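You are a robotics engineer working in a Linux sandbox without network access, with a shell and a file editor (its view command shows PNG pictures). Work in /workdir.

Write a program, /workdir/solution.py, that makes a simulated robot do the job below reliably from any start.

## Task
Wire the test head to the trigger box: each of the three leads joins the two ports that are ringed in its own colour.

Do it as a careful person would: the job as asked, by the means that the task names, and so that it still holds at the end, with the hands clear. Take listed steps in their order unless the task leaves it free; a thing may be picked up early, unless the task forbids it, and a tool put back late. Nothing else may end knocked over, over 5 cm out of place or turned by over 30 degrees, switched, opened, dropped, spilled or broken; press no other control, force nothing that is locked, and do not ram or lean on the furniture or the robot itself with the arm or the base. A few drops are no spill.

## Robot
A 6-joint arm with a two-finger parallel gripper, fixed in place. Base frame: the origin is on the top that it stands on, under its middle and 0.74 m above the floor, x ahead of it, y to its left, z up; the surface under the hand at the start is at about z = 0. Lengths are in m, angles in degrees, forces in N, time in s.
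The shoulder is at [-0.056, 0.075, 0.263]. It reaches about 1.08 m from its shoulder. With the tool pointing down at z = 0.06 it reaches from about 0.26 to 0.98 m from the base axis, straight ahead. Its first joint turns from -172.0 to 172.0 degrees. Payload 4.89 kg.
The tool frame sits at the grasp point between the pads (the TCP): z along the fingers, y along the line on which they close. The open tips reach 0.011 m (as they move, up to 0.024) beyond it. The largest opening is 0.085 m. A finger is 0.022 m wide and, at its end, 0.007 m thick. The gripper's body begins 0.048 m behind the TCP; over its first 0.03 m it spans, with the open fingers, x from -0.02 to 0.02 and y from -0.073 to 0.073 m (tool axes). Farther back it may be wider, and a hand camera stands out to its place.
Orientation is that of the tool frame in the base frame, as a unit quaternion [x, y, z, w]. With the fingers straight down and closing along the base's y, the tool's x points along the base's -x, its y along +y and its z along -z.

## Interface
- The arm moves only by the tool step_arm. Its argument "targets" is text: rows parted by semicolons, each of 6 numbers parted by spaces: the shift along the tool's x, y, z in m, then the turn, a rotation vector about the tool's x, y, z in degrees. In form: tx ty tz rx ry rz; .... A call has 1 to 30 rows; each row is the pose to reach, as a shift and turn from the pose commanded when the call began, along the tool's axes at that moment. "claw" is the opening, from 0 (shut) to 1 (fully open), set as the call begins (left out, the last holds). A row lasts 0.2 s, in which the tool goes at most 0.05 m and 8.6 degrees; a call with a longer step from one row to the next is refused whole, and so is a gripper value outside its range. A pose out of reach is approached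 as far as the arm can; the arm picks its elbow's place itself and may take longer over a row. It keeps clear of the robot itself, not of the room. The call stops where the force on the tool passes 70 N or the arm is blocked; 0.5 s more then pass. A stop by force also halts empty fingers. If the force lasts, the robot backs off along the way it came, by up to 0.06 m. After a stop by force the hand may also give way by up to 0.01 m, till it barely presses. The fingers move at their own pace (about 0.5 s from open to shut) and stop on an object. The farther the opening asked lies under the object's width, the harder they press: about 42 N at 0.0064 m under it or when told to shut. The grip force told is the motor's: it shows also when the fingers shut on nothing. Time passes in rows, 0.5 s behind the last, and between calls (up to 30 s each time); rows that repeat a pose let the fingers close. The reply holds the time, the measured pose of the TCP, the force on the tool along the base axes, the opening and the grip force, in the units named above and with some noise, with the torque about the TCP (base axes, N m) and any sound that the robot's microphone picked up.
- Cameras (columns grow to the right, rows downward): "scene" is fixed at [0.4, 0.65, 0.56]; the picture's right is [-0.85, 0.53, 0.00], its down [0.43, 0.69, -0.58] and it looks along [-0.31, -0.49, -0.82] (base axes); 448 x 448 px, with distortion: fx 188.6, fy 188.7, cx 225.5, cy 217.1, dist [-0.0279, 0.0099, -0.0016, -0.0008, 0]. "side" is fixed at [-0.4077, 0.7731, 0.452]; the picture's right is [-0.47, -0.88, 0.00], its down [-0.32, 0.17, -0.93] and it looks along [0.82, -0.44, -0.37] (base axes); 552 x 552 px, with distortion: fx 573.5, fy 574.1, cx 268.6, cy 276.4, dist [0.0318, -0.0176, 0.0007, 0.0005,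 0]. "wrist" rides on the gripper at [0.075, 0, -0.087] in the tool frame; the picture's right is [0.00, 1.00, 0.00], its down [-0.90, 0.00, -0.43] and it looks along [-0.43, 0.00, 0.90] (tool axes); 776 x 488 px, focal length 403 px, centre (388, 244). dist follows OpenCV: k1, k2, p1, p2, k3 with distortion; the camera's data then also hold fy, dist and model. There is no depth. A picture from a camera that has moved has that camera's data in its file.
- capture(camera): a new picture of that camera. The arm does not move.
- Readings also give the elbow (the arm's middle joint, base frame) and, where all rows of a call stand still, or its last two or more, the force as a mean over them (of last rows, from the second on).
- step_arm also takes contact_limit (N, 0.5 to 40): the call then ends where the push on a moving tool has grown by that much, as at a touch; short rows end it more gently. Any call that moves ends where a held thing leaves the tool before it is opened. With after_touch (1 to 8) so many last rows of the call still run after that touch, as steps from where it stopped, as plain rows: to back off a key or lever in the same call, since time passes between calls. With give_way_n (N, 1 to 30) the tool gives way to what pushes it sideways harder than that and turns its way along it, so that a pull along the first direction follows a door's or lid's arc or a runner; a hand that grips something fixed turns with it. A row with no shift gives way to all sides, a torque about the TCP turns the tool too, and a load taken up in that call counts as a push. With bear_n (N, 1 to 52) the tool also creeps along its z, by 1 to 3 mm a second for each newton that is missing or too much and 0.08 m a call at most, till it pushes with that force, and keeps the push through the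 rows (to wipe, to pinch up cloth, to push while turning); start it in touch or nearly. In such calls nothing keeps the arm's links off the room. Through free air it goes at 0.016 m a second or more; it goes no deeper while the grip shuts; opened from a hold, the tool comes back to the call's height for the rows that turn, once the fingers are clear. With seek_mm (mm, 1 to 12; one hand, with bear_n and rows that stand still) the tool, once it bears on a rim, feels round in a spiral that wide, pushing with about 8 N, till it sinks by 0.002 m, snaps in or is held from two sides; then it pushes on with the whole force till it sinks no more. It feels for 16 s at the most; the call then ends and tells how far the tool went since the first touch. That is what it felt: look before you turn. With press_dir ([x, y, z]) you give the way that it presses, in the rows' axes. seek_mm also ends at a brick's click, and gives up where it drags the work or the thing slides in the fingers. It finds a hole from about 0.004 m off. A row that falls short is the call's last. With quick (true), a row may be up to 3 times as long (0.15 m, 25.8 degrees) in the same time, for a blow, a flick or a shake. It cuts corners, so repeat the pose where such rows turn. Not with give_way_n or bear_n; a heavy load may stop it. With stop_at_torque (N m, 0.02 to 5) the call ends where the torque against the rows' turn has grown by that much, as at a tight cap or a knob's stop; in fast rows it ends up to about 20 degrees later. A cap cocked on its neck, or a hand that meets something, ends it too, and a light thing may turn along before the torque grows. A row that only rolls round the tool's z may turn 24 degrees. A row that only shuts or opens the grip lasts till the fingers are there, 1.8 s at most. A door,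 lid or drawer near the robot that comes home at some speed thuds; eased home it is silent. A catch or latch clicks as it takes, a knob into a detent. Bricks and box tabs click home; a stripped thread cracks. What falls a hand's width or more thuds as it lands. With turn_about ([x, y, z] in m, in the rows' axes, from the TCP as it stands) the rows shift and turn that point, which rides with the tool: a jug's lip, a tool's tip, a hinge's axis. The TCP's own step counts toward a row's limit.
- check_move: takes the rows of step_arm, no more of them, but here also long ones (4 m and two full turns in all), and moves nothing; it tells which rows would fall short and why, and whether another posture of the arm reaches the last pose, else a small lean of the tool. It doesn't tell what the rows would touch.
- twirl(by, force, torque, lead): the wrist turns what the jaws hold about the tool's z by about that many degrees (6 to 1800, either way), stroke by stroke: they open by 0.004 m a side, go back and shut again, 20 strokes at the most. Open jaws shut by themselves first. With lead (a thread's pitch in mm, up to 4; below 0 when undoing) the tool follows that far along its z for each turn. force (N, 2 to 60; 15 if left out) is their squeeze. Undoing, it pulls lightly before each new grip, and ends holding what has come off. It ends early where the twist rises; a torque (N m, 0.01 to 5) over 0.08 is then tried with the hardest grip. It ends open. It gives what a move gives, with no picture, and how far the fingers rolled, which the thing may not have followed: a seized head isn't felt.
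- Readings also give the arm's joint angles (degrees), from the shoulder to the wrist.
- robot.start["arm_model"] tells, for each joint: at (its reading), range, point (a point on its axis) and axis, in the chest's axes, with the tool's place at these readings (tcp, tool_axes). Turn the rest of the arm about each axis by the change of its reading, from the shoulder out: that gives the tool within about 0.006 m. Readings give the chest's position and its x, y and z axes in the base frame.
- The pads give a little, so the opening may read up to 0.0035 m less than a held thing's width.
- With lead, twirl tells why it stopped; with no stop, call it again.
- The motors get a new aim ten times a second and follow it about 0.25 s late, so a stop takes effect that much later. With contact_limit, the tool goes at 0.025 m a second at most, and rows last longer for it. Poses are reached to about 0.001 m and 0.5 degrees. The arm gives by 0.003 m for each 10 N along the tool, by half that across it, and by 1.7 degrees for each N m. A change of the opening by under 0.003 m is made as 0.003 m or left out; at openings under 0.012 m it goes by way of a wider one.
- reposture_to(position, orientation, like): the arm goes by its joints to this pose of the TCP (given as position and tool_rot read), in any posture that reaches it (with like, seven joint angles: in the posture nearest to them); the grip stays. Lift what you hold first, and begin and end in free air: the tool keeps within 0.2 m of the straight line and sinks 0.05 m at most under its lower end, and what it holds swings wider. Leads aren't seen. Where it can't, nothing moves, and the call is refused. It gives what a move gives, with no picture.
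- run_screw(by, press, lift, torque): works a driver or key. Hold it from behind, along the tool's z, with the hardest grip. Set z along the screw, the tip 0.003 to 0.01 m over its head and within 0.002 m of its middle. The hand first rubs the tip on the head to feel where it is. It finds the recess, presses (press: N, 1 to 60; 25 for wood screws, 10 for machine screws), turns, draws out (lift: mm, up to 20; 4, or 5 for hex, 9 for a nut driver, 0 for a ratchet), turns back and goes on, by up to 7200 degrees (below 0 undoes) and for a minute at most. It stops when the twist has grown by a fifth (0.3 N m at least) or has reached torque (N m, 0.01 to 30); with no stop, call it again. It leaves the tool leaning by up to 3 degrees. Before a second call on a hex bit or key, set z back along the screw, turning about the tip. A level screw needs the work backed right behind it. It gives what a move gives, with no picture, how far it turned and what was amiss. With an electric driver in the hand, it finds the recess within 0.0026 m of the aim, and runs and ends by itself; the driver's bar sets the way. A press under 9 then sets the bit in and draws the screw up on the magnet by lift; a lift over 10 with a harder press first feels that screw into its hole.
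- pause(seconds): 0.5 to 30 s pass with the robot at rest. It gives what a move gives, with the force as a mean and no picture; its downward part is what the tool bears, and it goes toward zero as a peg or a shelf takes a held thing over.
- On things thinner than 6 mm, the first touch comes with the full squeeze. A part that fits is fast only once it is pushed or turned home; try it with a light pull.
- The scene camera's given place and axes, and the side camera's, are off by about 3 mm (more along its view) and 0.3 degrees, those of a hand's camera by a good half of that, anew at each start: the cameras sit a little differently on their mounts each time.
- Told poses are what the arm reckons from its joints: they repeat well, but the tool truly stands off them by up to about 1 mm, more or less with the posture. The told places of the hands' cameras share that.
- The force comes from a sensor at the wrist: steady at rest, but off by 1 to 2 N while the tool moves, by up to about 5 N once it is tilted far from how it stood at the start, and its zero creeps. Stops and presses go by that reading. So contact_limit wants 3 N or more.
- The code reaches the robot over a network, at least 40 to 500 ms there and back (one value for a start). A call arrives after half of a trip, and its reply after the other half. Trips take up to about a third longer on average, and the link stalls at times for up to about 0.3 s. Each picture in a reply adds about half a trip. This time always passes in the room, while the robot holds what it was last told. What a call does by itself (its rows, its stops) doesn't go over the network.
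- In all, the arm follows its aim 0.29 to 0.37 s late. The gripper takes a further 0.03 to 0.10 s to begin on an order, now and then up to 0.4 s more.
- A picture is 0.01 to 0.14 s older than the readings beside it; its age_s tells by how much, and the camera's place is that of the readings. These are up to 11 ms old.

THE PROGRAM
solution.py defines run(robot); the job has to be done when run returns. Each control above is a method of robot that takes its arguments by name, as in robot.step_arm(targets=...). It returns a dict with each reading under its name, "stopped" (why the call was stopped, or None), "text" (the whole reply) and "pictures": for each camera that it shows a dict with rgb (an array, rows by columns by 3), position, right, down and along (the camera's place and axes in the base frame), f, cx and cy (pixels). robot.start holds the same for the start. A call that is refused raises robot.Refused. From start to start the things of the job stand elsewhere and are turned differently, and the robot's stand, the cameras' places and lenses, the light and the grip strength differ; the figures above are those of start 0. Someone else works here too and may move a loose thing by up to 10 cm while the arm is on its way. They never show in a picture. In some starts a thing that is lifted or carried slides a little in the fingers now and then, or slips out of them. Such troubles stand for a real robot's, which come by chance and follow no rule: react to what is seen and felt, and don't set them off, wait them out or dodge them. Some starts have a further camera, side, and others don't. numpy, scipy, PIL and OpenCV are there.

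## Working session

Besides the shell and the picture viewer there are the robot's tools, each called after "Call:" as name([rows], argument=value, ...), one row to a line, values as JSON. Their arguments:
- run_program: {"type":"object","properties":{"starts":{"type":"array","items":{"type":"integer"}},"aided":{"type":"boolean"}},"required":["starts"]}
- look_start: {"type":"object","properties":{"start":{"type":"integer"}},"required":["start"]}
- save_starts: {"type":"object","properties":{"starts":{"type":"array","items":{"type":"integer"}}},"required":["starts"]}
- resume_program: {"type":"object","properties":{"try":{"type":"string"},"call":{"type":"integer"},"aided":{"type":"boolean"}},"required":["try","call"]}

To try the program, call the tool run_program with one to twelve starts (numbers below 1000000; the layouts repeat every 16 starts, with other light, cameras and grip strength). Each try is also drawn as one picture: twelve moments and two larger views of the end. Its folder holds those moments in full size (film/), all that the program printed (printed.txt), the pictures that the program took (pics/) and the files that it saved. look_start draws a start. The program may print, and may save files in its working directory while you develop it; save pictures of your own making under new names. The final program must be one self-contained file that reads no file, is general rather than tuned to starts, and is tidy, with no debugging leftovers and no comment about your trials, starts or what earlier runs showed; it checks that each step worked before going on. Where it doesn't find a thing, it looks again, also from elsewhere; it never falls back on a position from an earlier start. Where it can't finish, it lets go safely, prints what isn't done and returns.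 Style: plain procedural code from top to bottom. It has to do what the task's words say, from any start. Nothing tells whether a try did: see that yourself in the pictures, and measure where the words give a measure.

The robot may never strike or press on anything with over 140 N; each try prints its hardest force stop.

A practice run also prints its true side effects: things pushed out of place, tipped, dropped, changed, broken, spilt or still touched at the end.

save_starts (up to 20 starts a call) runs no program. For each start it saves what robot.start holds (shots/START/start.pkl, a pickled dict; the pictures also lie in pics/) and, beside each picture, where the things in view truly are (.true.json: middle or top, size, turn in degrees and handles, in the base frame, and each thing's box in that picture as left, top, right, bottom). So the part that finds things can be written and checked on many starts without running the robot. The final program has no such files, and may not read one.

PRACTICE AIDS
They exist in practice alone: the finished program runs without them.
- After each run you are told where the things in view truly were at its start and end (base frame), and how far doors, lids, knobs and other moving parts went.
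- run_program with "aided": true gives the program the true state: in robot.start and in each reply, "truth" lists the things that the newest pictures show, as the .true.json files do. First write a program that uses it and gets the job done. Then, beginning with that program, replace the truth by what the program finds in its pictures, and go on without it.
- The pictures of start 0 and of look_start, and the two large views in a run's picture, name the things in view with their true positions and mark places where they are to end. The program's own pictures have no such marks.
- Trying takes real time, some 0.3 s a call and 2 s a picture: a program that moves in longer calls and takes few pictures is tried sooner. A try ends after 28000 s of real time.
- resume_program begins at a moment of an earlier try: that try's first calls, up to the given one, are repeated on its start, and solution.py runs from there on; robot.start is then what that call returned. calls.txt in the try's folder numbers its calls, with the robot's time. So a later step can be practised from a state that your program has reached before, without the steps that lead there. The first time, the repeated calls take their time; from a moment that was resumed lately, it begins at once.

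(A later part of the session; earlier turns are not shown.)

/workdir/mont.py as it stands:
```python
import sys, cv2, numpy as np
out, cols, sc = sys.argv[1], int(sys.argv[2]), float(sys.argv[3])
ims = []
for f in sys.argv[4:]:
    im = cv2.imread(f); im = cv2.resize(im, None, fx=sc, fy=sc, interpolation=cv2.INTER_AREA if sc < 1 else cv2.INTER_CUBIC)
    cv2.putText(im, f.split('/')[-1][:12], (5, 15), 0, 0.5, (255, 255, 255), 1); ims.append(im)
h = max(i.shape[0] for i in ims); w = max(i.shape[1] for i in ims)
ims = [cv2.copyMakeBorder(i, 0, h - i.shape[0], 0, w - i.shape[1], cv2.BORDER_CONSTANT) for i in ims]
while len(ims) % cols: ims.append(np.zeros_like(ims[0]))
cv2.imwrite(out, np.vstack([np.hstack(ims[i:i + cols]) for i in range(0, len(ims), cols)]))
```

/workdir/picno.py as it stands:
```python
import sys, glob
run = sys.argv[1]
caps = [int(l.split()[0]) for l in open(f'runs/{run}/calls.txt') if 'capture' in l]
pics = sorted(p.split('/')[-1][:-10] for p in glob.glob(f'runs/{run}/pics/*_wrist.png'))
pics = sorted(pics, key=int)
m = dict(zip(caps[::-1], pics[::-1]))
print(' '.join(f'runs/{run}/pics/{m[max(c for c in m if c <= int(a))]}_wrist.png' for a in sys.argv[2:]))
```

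```bash
cd /workdir && cut -c1-330 runs/028_start209/log.txt
```

```text
#4 t=7     step_arm position: [0.8943, -0.3894, 0.1283] | wrist_force: [-0.8, -0.9, 0.0] | opening: 0.0851 | out of reach, approached as far as the arm can: row 9 (row 9: joint 3 at its end (1 is at the shoulder); short by 0.005 m and 0.0 degrees)
#23 t=28 find_ports [-0.8  1.3 -3.5] [ 895.1 -447.2   49.7] [ 815.  -447.3   49.6] [ 735.  -447.    50.3] [ 625.  -447.7   49.8] [ 569.9 -447.2   49.8] [ 514.9 -447.1   49.9]
#36 t=40 survey g[ 738.4 -302.4]274,0.99 g[ 424.2 -324.5]272,0.97 r[ 902.8 -333.7]271,0.97 r[ 499.8 -343.4]272,0.97 y[ 818.9 -350.7]267,0.93/g y[ 597.  -337.6]266,0.93/g
#36 t=40 choose <red [ 902.8 -333.7    7.5] 271> [red0]
#39 t=44 find_again <red [ 902.6 -334.8    7.5] 270>
#40 t=44 way_in None
#45 t=50 find_again <red [ 902.4 -334.8    7.5] 270>
#47 t=53 take grip(lean 0 offset [-4.8 -0.  18.7] depth 0.0015)
#50 t=63 carry True
#51 t=63 in hand [0.2 0.  1.4] pitch -7.6 match 0.96 pic 18 open (0.0161, 30.7) expected 
#51 t=63 check_grip True
#52 t=67     step_arm position: [0.8148, -0.4197, 0.0668] | wrist_force: [0.9, -1.4, -2.7] | opening: 0.0161 | stopped in row 17: touch
#52 t=67 enter_port True off [-6.7 -0.1 -1.2] rot [0.3 0.8 0.1] F [0.9, -1.4, -2.7]
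#57 t=74 press_home True off [-1.5 -0.1 -1.8] rot [-0.2 -1.4 -0.2] F [1.7, -2.8, -3.5] -5.6/-2 -4.0/13 -3.5/17 0.3/14s 0.0/-3
#71 t=89 survey g[ 738.2 -302.3]275,0.98 g[ 424.  -324.3]272,0.96 y[ 819.  -350.8]268,0.95/g y[ 596.7 -337.6]266,0.91/g r[ 499.6 -343.6]272,0.97
#71 t=89 choose <red [ 499.6 -343.6    7.5] 272> [red1]
#74 t=92 find_again <red [ 500.4 -343.2    7.5] 273>
#75 t=92 way_in None
#80 t=98 find_again <red [ 500.2 -343.9    7.5] 273>
#82 t=101 take grip(lean 0 offset [-5.5 -0.  19.2] depth 0.0015)
#85 t=108 carry True
#86 t=108 in hand [ 1.   0.1 -1.1] pitch 0.4 match 0.97 pic 25 open (0.0161, 30.8) expected 
#86 t=108 check_grip True
#87 t=113     step_arm position: [0.515, -0.4185, 0.0693] | wrist_force: [-0.2, 0.0, -2.1] | opening: 0.0161 | stopped in row 16: touch
#87 t=113 enter_port True off [-8.3 -0.1  0.1] rot [-0.1  0.1  0.3] F [-0.2, 0.0, -2.1]
#92 t=120 press_home True off [ 0.4  0.1 -0.4] rot [ 0.2 -1.1 -0.2] F [-0.7, -0.4, -3.1] -8.9/1 -5.2/9 -4.2/13 0.1/8s 0.0/-0
#106 t=134 survey g[ 744.2 -313.5]276,0.98 g[ 423.8 -324.9]276,0.97 y[ 818.9 -351. ]268,0.94/g y[ 596.6 -337.4]266,0.93/g
#106 t=134 choose <green [ 744.2 -313.5    7.5] 276> [green0]
#109 t=137 find_again <green [ 744.  -314.1    7.5] 276>
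#110 t=137     check_move would fall short: row 3 (row 3: joint 3 at its end (1 is at the shoulder); short by 0.02 m and 1.0 degrees; no clear posture reaches the last pose from here; it does with the tool turned by [0.0, -30.0, 0.0] degrees about the base axes)
#111 t=137 way_in None
#116 t=143 find_again <green [ 744.1 -314.6    7.5] 276>
#119 t=148 take grip(lean 10 offset [-5.  -0.  19.7] depth 0.0015)
#124 t=164 carry True
#125 t=164 in hand [ 0.8  0.2 -1.5] pitch 4.7 match 0.96 pic 32 open (0.0163, 30.9) expected 
#125 t=164 check_grip True
#126 t=169     step_arm position: [0.8953, -0.4138, 0.0666] | wrist_force: [0.7, 0.9, 0.1] | opening: 0.0163 | stopped in row 16: touch
#127 t=177     step_arm position: [0.8954, -0.4186, 0.0604] | wrist_force: [-2.4, 2.2, -0.1] | opening: 0.0161 | went: [-0.0002, -0.0048, -0.0068] | stopped in row 2: sank
#127 t=177 enter_port True off [-6.6  0.2 -8.3] rot [ 0.4  1.7 -0.8] F [-2.4, 2.2, -0.1]
#135 t=189     step_arm position: [0.8946, -0.4181, 0.0602] | wrist_force: [-1.3, 19.1, 1.1] | opening: 0.0161 | out of reach, approached as far as the arm can: row 2 (row 2: joint 3 at its end (1 is at the shoulder); short by 0.003 m and 0.0 degrees)
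#141 t=197 press_home False off [ -2.9  -0.2 -15.6] rot [ 0.1 -6.  -0.1] F [2.3, 13.4, -8.1] -2.2/2 -2.1/18 -2.0/24 -1.7/30 -2.6/1 -2.1/3 -1.9/17 -1.7/19 -1.5/24 -1.2/27 -1.1/16 -3.0/14 -0.8/28 0.0/13
#142 t=197 gap_at green0 None
#143 t=199     step_arm position: [0.8944, -0.4208, 0.0531] | wrist_force: [6.0, -0.9, -2.5] | opening: 0.0161 | stopped in row 3: touch
#143 t=199 carry False
#144 t=200     step_arm position: [0.8943, -0.4209, 0.0527] | wrist_force: [3.1, 0.8, -0.2] | opening: 0.0161 | stopped in row 3: touch
#144 t=200 lay_down None
#149 t=206 survey g[ 914.4 -385.5]285,0.97 g[ 470.3 -318.7]217,0.97/r y[ 818.9 -350.8]267,0.94/g y[ 596.6 -337.6]265,0.92/g
#149 t=206 choose <green [ 914.4 -385.5    7.5] 285> [green0]
#150 t=206     check_move would fall short: row 1 (row 1: joint 3 at its end (1 is at the shoulder); short by 0.05 m and 3.0 degrees; no clear posture reaches the last pose from here; it does with the tool turned by [-15.0, -26.0, 0.0] degrees about the base axes)
#152 t=211     step_arm position: [0.892, -0.3989, 0.1541] | wrist_force: [-0.7, 0.1, 0.5] | opening: 0.0288 | out of reach, approached as far as the arm can: row 4 (row 4: joint 3 at its end (1 is at the shoulder); short by 0.012 m and 1.0 degrees)
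#153 t=211 find_again <green [ 914.7 -386.3    7.5] 285>
#154 t=211     check_move would fall short: row 1, 2, 3 (row 1: joint 3 at its end (1 is at the shoulder); short by 0.031 m and 4.0 degrees; no clear posture reaches the last pose from here; it does with the tool turned by [0.0, -30.0, 0.0] degrees about the base axes)
#155 t=211 way_in None
#160 t=217 find_again <green [ 914.4 -386.3    7.5] 285>
#163 t=222 take grip(lean 10 offset [-5.   0.  21.1] depth 0.0015)
#166 t=228 carry True
#167 t=228 in hand [ 1.8  0.3 -3.3] pitch 10.3 match 0.97 pic 37 open (0.0161, 31.2) expected 
#167 t=228 check_grip True
#168 t=232     step_arm position: [0.8946, -0.4141, 0.0703] | wrist_force: [-0.4, 0.0, -0.7] | opening: 0.0161 | stopped in row 16: touch
#169 t=244     step_arm position: [0.8934, -0.4199, 0.0732] | wrist_force: [4.1, 3.3, 0.1] | opening: 0.0161 | out of reach, approached as far as the arm can: row 2 (row 2: joint 3 at its end (1 is at the shoulder); short by 0.0 m and 0.0 degrees) | went: [-0.0016, -0.0048, 0.0023]
#169 t=244 enter_port True off [-6.9 -0.8  0.7] rot [2.  2.4 1.3] F [4.1, 3.3, 0.1]
#179 t=258     step_arm position: [0.8929, -0.4222, 0.0735] | wrist_force: [21.3, 8.8, -1.5] | opening: 0.0163 | out of reach, approached as far as the arm can: row 2 (row 2: joint 3 at its end (1 is at the shoulder); short by 0.003 m and 0.0 degrees)
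#180 t=260     step_arm position: [0.8928, -0.4223, 0.0737] | wrist_force: [25.6, 8.7, -0.8] | opening: 0.0163 | out of reach, approached as far as the arm can: row 2 (row 2: joint 3 at its end (1 is at the shoulder); short by 0.003 m and 2.0 degrees)
#181 t=261     step_arm position: [0.8922, -0.4222, 0.0737] | wrist_force: [33.0, 5.9, -2.3] | opening: 0.0163 | out of reach, approached as far as the arm can: row 2 (row 2: joint 3 at its end (1 is at the shoulder); short by 0.003 m and 2.0 degrees)
#182 t=262     step_arm position: [0.8912, -0.4218, 0.0739] | wrist_force: [36.0, 6.3, -2.8] | opening: 0.0177 | out of reach, approached as far as the arm can: row 2 (row 2: joint 3 at its end (1 is at the shoulder); short by 0.003 m and 2.0 degrees)
#183 t=263     step_arm position: [0.8897, -0.4214, 0.0739] | wrist_force: [38.0, 6.2, -2.8] | opening: 0.0189 | out of reach, approached as far as the arm can: row 2 (row 2: joint 3 at its end (1 is at the shoulder); short by 0.003 m and 2.0 degrees)
#184 t=265     step_arm position: [0.8881, -0.4207, 0.0738] | wrist_force: [43.6, 2.2, -6.2] | opening: 0.02 | out of reach, approached as far as the arm can: row 3 (row 3: joint 3 at its end (1 is at the shoulder); short by 0.003 m and 1.0 degrees)
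#188 t=270 press_home False off [-7.  -6.2 -0.3] rot [-0.1 -5.7  0.2] F [36.3, 8.3, 0.3] 2.6/2 3.0/13 3.4/16 3.7/21 4.4/24 4.9/27 4.6/-2 5.3/-5 5.5/7 5.6/9 5.7/9 5.6/6 5.2/6 4.8/6 4.1/2 0.1/7 0.3/21 0.5/29 0.0/8
#189 t=270 gap_at green0 7.7
#195 t=278 gap_at green0 6.8
#195 t=278 gap_at red0 0.7
#195 t=278 gap_at yellow0 None
#196 t=278     check_move would fall short: row 1, 3 (row 1: joint 3 at its end (1 is at the shoulder); short by 0.011 m and 0.0 degrees; no clear posture reaches the last pose from here; it does with the tool turned by [0.0, -30.0, 0.0] degrees about the base axes)
#203 t=287     step_arm position: [0.8961, -0.3911, 0.0679] | wrist_force: [0.2, 2.5, 0.4] | opening: 0.0 | stopped in row 3: the held thing left the tool
#214 t=302 press_home True off [1.  3.9 3.8] rot [0.2 4.1 0.1] F [4.3, 1.9, 0.6] -12.7/3 -12.0/15 -9.2/7 -7.7/15 -7.5/21 -7.4/26 -8.3/3 -6.7/0 -4.4/12 -3.9/16 0.4/13s 0.0/2
#215 t=305 push_from_behind None
#219 t=308 gap_at green0 0.9
#219 t=308 gap_at red0 0.6
#219 t=308 gap_at yellow0 None
#222 t=311 survey y[ 818.9 -350.6]266,0.94/g y[ 596.8 -337.6]266,0.92/g g[ 471.7 -318.4]219,0.96/r
#222 t=311 choose <green [ 471.7 -318.4    7.5] 219> [green1]
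#225 t=315 find_again <green [ 471.6 -317.8    7.5] 219>
#226 t=315 way_in [ 0. -0.  0.]
#232 t=322 find_again <green [ 471.6 -318.     7.5] 219>
#234 t=326 take grip(lean 0 offset [-4.6  0.  22.6] depth 0.006)
#239 t=342 carry True
#240 t=342 in hand [ 1.1  0.1 -1.7] pitch 3.2 match 0.97 pic 44 open (0.0161, 30.6) expected 
#240 t=342 check_grip True
#241 t=346     step_arm position: [0.6239, -0.415, 0.0718] | wrist_force: [-0.9, 1.3, 0.4] | opening: 0.0161 | stopped in row 14: touch
#242 t=355     step_arm position: [0.6253, -0.4225, 0.0718] | wrist_force: [-1.1, 0.4, -0.1] | opening: 0.0161 | went: [0.0002, -0.0043, 0.0008] | stopped in row 2: sank
#242 t=355 enter_port True off [-6.4  0.4 -0.8] rot [ 0.7  1.5 -0.7] F [-1.1, 0.4, -0.1]
#250 t=366 press_home True off [-0.8 -0.   0.3] rot [ 0.4  3.6 -0. ] F [-0.1, 0.0, 0.3] -7.4/1 -6.9/19 -5.8/23 -5.4/28 -5.7/-0 -4.3/2 0.1/9s 0.0/-0
#255 t=372 survey y[ 597.5 -337.4]266,0.97/r y[ 819. -351.]267,0.93/gr
#255 t=372 choose <yellow [ 597.5 -337.4    7.5] 266> [yellow1]
#258 t=375 find_again <yellow [ 597.  -338.2    7.5] 266>
#259 t=375 way_in [ 0. -0.  0.]
#265 t=383 find_again <yellow [ 596.8 -338.3    7.5] 266>
#267 t=386 take grip(lean 0 offset [-5.1  0.  23. ] depth 0.006)
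#270 t=394 carry True
#271 t=394 in hand [ 1.7  0.1 -1.9] pitch 0.8 match 0.90 pic 48 open (0.0161, 31.2) expected 
#271 t=394 check_grip True
#272 t=399     step_arm position: [0.57, -0.4215, 0.0723] | wrist_force: [-0.4, 0.2, -0.6] | opening: 0.0161 | stopped in row 17: touch
#272 t=399 enter_port True off [-5.5  0.  -0.9] rot [ 0.2  0.  -0. ] F [-0.4, 0.2, -0.6]
#276 t=404 press_home True off [-0.7  0.1 -1.3] rot [-0.2 -1.  -0. ] F [-0.4, 0.2, -3.2] -5.1/-2 -3.2/14 0.1/9s 0.0/0
#281 t=410 survey y[ 815.2 -351.7]291,0.93
#281 t=410 choose <yellow [ 815.2 -351.7    7.5] 291> [yellow0]
#284 t=413 find_again <yellow [ 815.3 -353.1    7.5] 291>
#285 t=413 way_in [ 0. -0.  0.]
#291 t=420 find_again <yellow [ 815.1 -353.1    7.5] 291>
#293 t=424 take grip(lean 0 offset [-5.8 -0.  23.2] depth 0.006)
#297 t=436 carry True
#298 t=436 in hand [ 1.3 -0.2 -1.8] pitch -2.0 match 0.92 pic 52 open (0.0161, 31.2) expected 
#298 t=436 check_grip True
#299 t=440     step_arm position: [0.7345, -0.4166, 0.0731] | wrist_force: [-0.3, 0.8, -0.5] | opening: 0.0161 | stopped in row 15: touch
#300 t=446     step_arm position: [0.7349, -0.4224, 0.074] | wrist_force: [-0.2, 1.9, 0.4] | opening: 0.0161 | went: [0.0003, -0.005, 0.0008] | stopped in row 2: sank
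#300 t=446 enter_port True off [-4.7 -0.2  0.1] rot [-0.2  2.1 -0.1] F [-0.2, 1.9, 0.4]
#303 t=450 press_home True off [-0.5  0.1 -1.1] rot [-0.2 -0.9 -0.1] F [0.2, 0.4, -0.3] -4.5/2 -0.0/9s 0.0/0
#304 t=452 survey 
#308 t=455 gap_at green0 0.7
#308 t=455 gap_at red0 0.2
#308 t=455 gap_at yellow0 0.2
#311 t=458 gap_at green1 0.8
#311 t=458 gap_at yellow1 0.1
#311 t=458 gap_at red1 0.1
#311 t=458 survey 
#312 t=460 end
```

```bash
cd /workdir && sed -n '/^#11[0-9]/,/^#16[0-9]/p' runs/028_start212/log.txt | cut -c1-260; echo; sed -n '/^#17[0-9]/,$p' runs/028_start222/log.txt | cut -c1-260
```

```text
#110 t=192 press_home True off [ 0.4  0.2 -0.9] rot [ 0.   4.  -0.3] F [-0.5, 0.0, -0.3] -10.7/-1 -8.0/10 -7.9/17 -7.3/22 -6.5/27 -6.6/-1 -5.9/0 -4.1/14 0.1/8s 0.0/0
#115 t=199 survey y[273.9 478.4]36,0.95/r y[391.9 289.1]35,0.90 g[255.3 276.9]300,0.99
#115 t=199 choose <green [255.3 276.9   7.5] 300> [green1]
#118 t=204 find_again <green [255.4 276.9   7.5] 300>
#119 t=204 way_in [-3.5 -2.   0. ]
#126 t=214 find_again <green [255.2 276.5   7.5] 300>
#128 t=219 take grip(lean 0 offset [-3.6 -0.  24.3] depth 0.006)
#130 t=224     step_arm position: [0.2544, 0.28, 0.0845] | wrist_force: [0.0, 0.0, -0.9] | opening: 0.0 | stopped in row 9: the held thing left the tool
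#130 t=224 carry False
#135 t=231 survey y[273.8 478.6]36,0.95/gr y[392.3 289.4]36,0.89 g[251.8 275.5]298,0.97/r
#135 t=231 choose <green [251.8 275.5   7.5] 298> [green1]
#138 t=235 find_again <green [252.1 276.1   7.5] 299>
#139 t=235 way_in [-0.9 -0.5  0. ]
#145 t=245 find_again <green [252.1 275.5   7.5] 299>
#147 t=250 take grip(lean 0 offset [-5.2 -0.  22.9] depth 0.006)
#152 t=269 carry True
#153 t=269 in hand [ 1.3 -0.2 -0.6] pitch -3.2 match 0.98 pic 31 open (0.016, 36.8) expected 
#153 t=269 check_grip True
#154 t=274     step_arm position: [0.4207, 0.425, 0.0726] | wrist_force: [3.0, 0.1, -2.4] | opening: 0.016 | stopped in row 16: touch
#154 t=274 enter_port True off [-8.2  0.5 -0.2] rot [ 0.1 -0.4  0.1] F [3.0, 0.1, -2.4]
#159 t=282 press_home True off [-0.3  0.7 -0.7] rot [-0.  -0.9  0.1] F [1.8, 0.0, -1.6] -8.2/-3 -5.0/9 -4.2/14 0.2/10s 0.0/-2
#164 t=289 survey y[274.4 478.4]37,0.95/g y[392.5 289.4]35,0.89

#171 t=244 survey y[ 819.7 -328.9]302,0.96
#171 t=244 choose <yellow [ 819.7 -328.9    7.5] 302> [yellow0]
#174 t=247 find_again <yellow [ 820.  -329.9    7.5] 302>
#175 t=247 way_in None
#180 t=252 find_again <yellow [ 820.  -329.9    7.5] 302>
#182 t=256 take grip(lean 0 offset [-7.2 -0.  18.5] depth 0.0015)
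#184 t=259     step_arm position: [0.8173, -0.3239, 0.0668] | wrist_force: [-1.0, 0.0, -0.4] | opening: 0.0 | stopped in row 7: the held thing left the tool
#184 t=259 carry False
#189 t=264 survey y[ 798.7 -353.3]286,0.94/g
#189 t=264 choose <yellow [ 798.7 -353.3    7.5] 286> [yellow0]
#192 t=267 find_again <yellow [ 799.1 -353.9    7.5] 285>
#193 t=267 way_in None
#198 t=273 find_again <yellow [ 799.1 -353.9    7.5] 285>
#200 t=276 take grip(lean 0 offset [-4.9  0.  18.2] depth 0.0015)
#204 t=287 carry True
#205 t=287 in hand [ 2.1  0.1 -2.1] pitch -0.2 match 0.96 pic 40 open (0.016, 40.1) expected 
#205 t=287 check_grip True
#206 t=291     step_arm position: [0.7345, -0.4206, 0.0681] | wrist_force: [-0.1, -2.3, -0.8] | opening: 0.016 | stopped in row 16: touch
#206 t=291 enter_port True off [-7.4 -0.2 -0.8] rot [ 0.2 -0.2  0.1] F [-0.1, -2.3, -0.8]
#211 t=298 press_home True off [-0.5  0.2 -1.3] rot [-0.  -1.   0.2] F [2.3, -3.9, -2.0] -9.5/1 -5.1/9 -4.0/13 0.1/10s 0.0/-4
#212 t=300 survey 
#216 t=303 gap_at green0 0.1
#216 t=303 gap_at red0 0.4
#216 t=303 gap_at yellow0 0.9
#219 t=306 gap_at green1 1.0
#219 t=306 gap_at yellow1 -0.3
#219 t=306 gap_at red1 0.8
#219 t=306 survey 
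#220 t=308 end
```

```bash
cd /workdir && python mont.py v/a.png 3 0.8 $(python picno.py runs/028_start209 116 125 142 149 167 189)
```

```text
Traceback (most recent call last):
  File "/workdir/picno.py", line 3, in <module>
    caps = [int(l.split()[0]) for l in open(f'runs/{run}/calls.txt') if 'capture' in l]
                                       ~~~~^^^^^^^^^^^^^^^^^^^^^^^^^
FileNotFoundError: [Errno 2] No such file or directory: 'runs/runs/028_start209/calls.txt'
Traceback (most recent call last):
  File "/workdir/mont.py", line 7, in <module>
    h = max(i.shape[0] for i in ims); w = max(i.shape[1] for i in ims)
ValueError: max() iterable argument is empty
```

View /workdir/v/a.png

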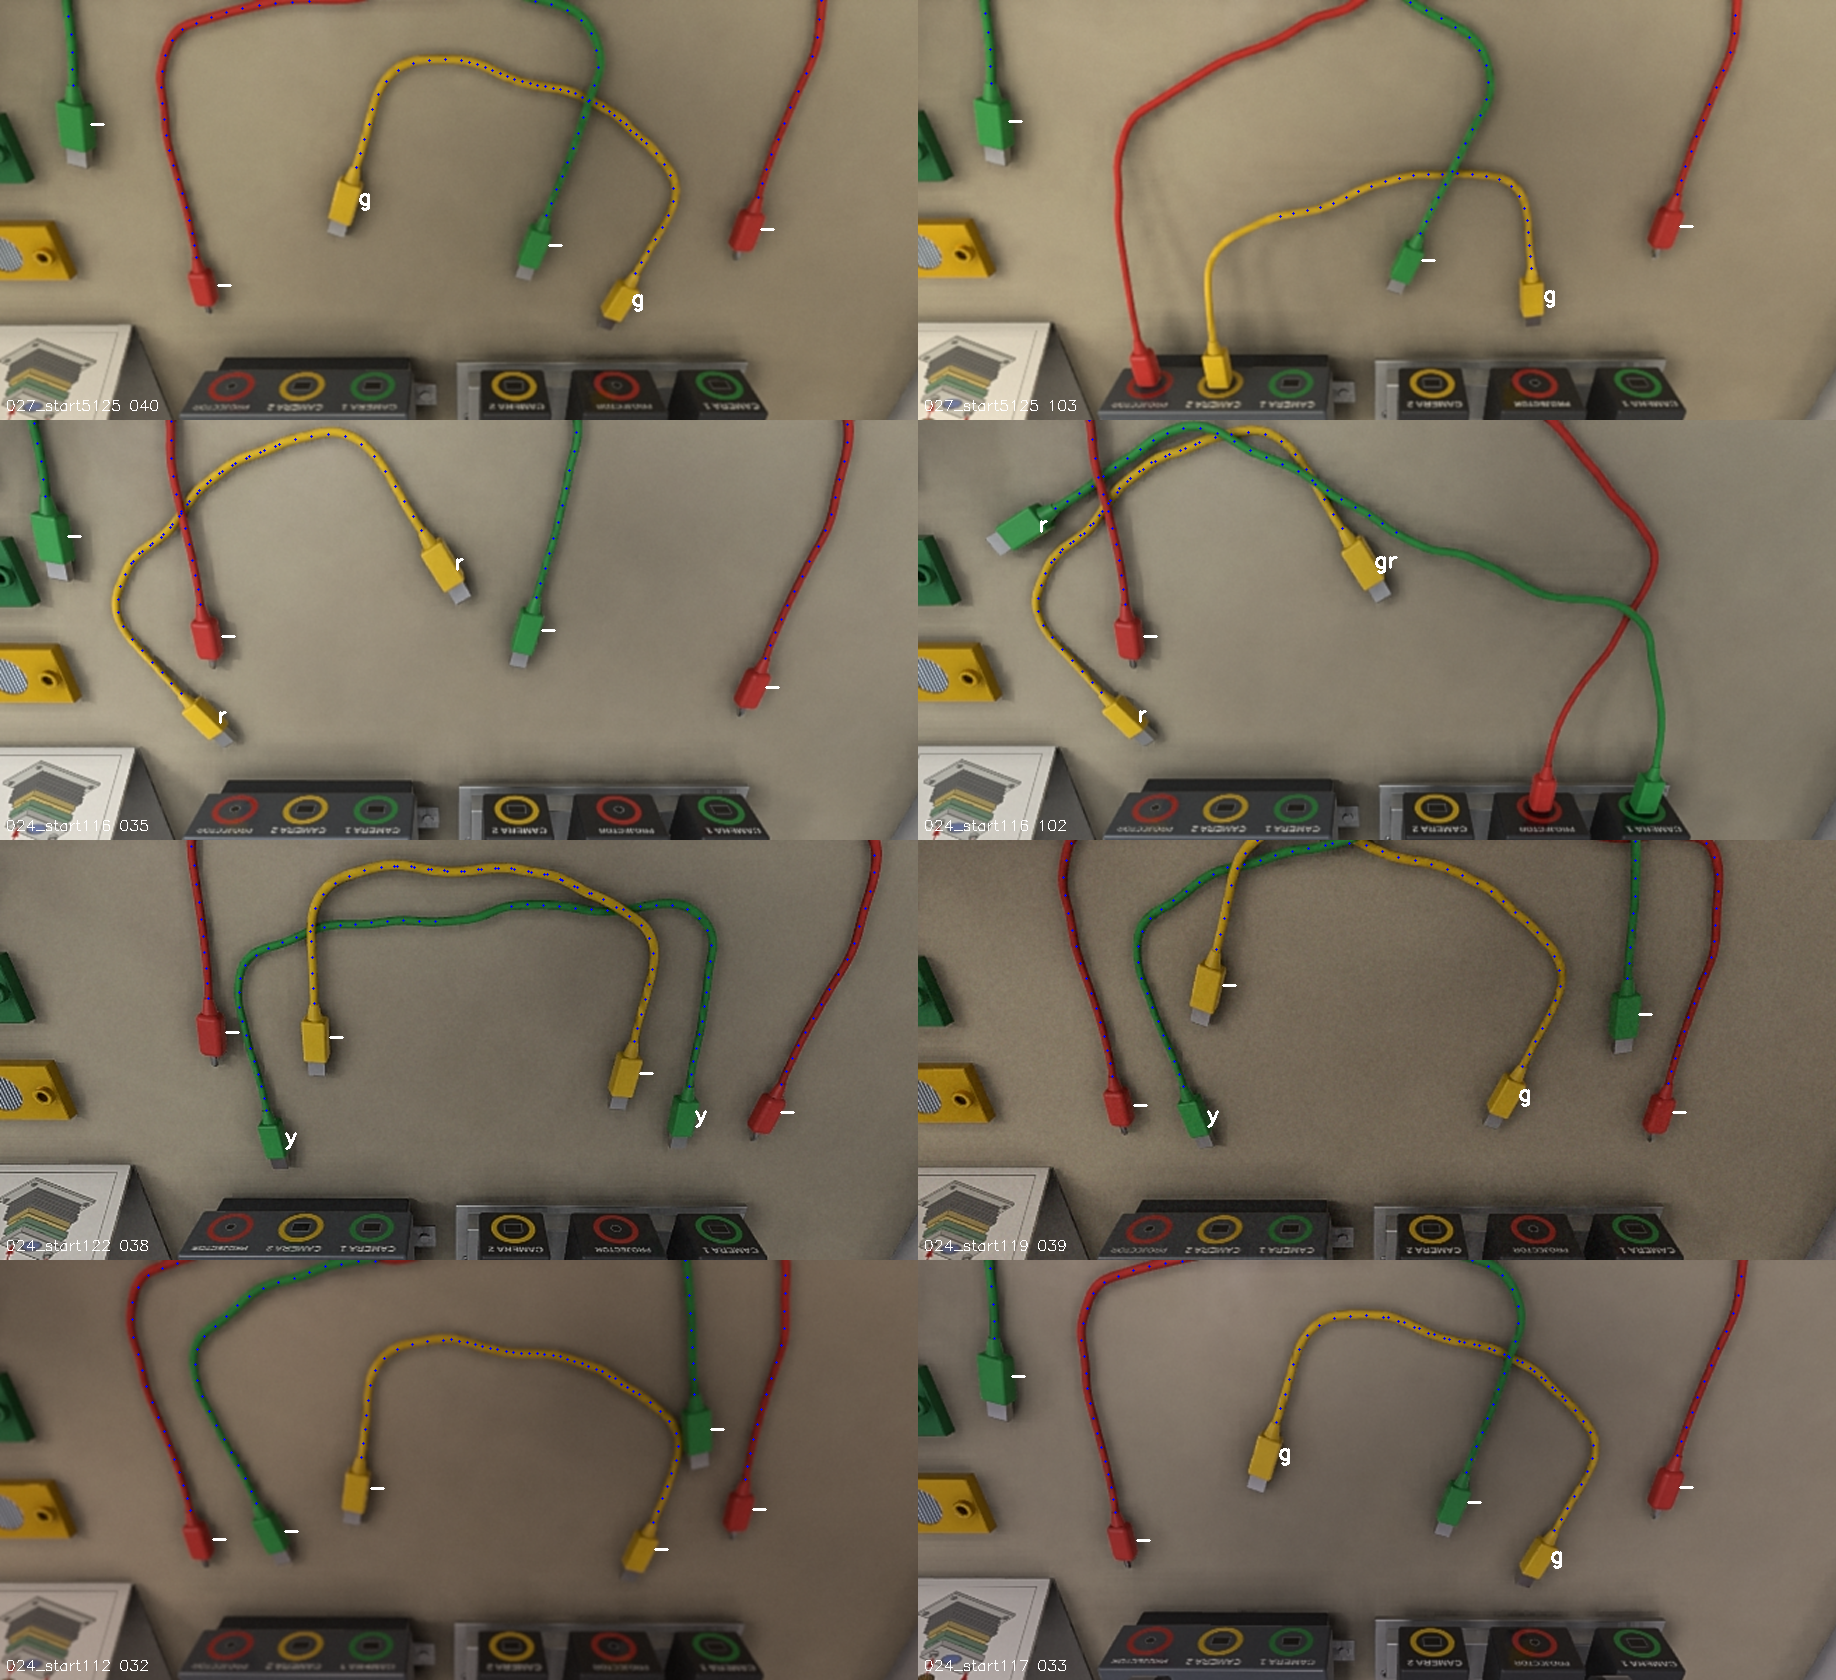

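```bash
cd /workdir && python mont.py v/b.png 3 0.8 $(python picno.py 028_start209 116 125 142 149 167 189)
```

```text
(no output)
```

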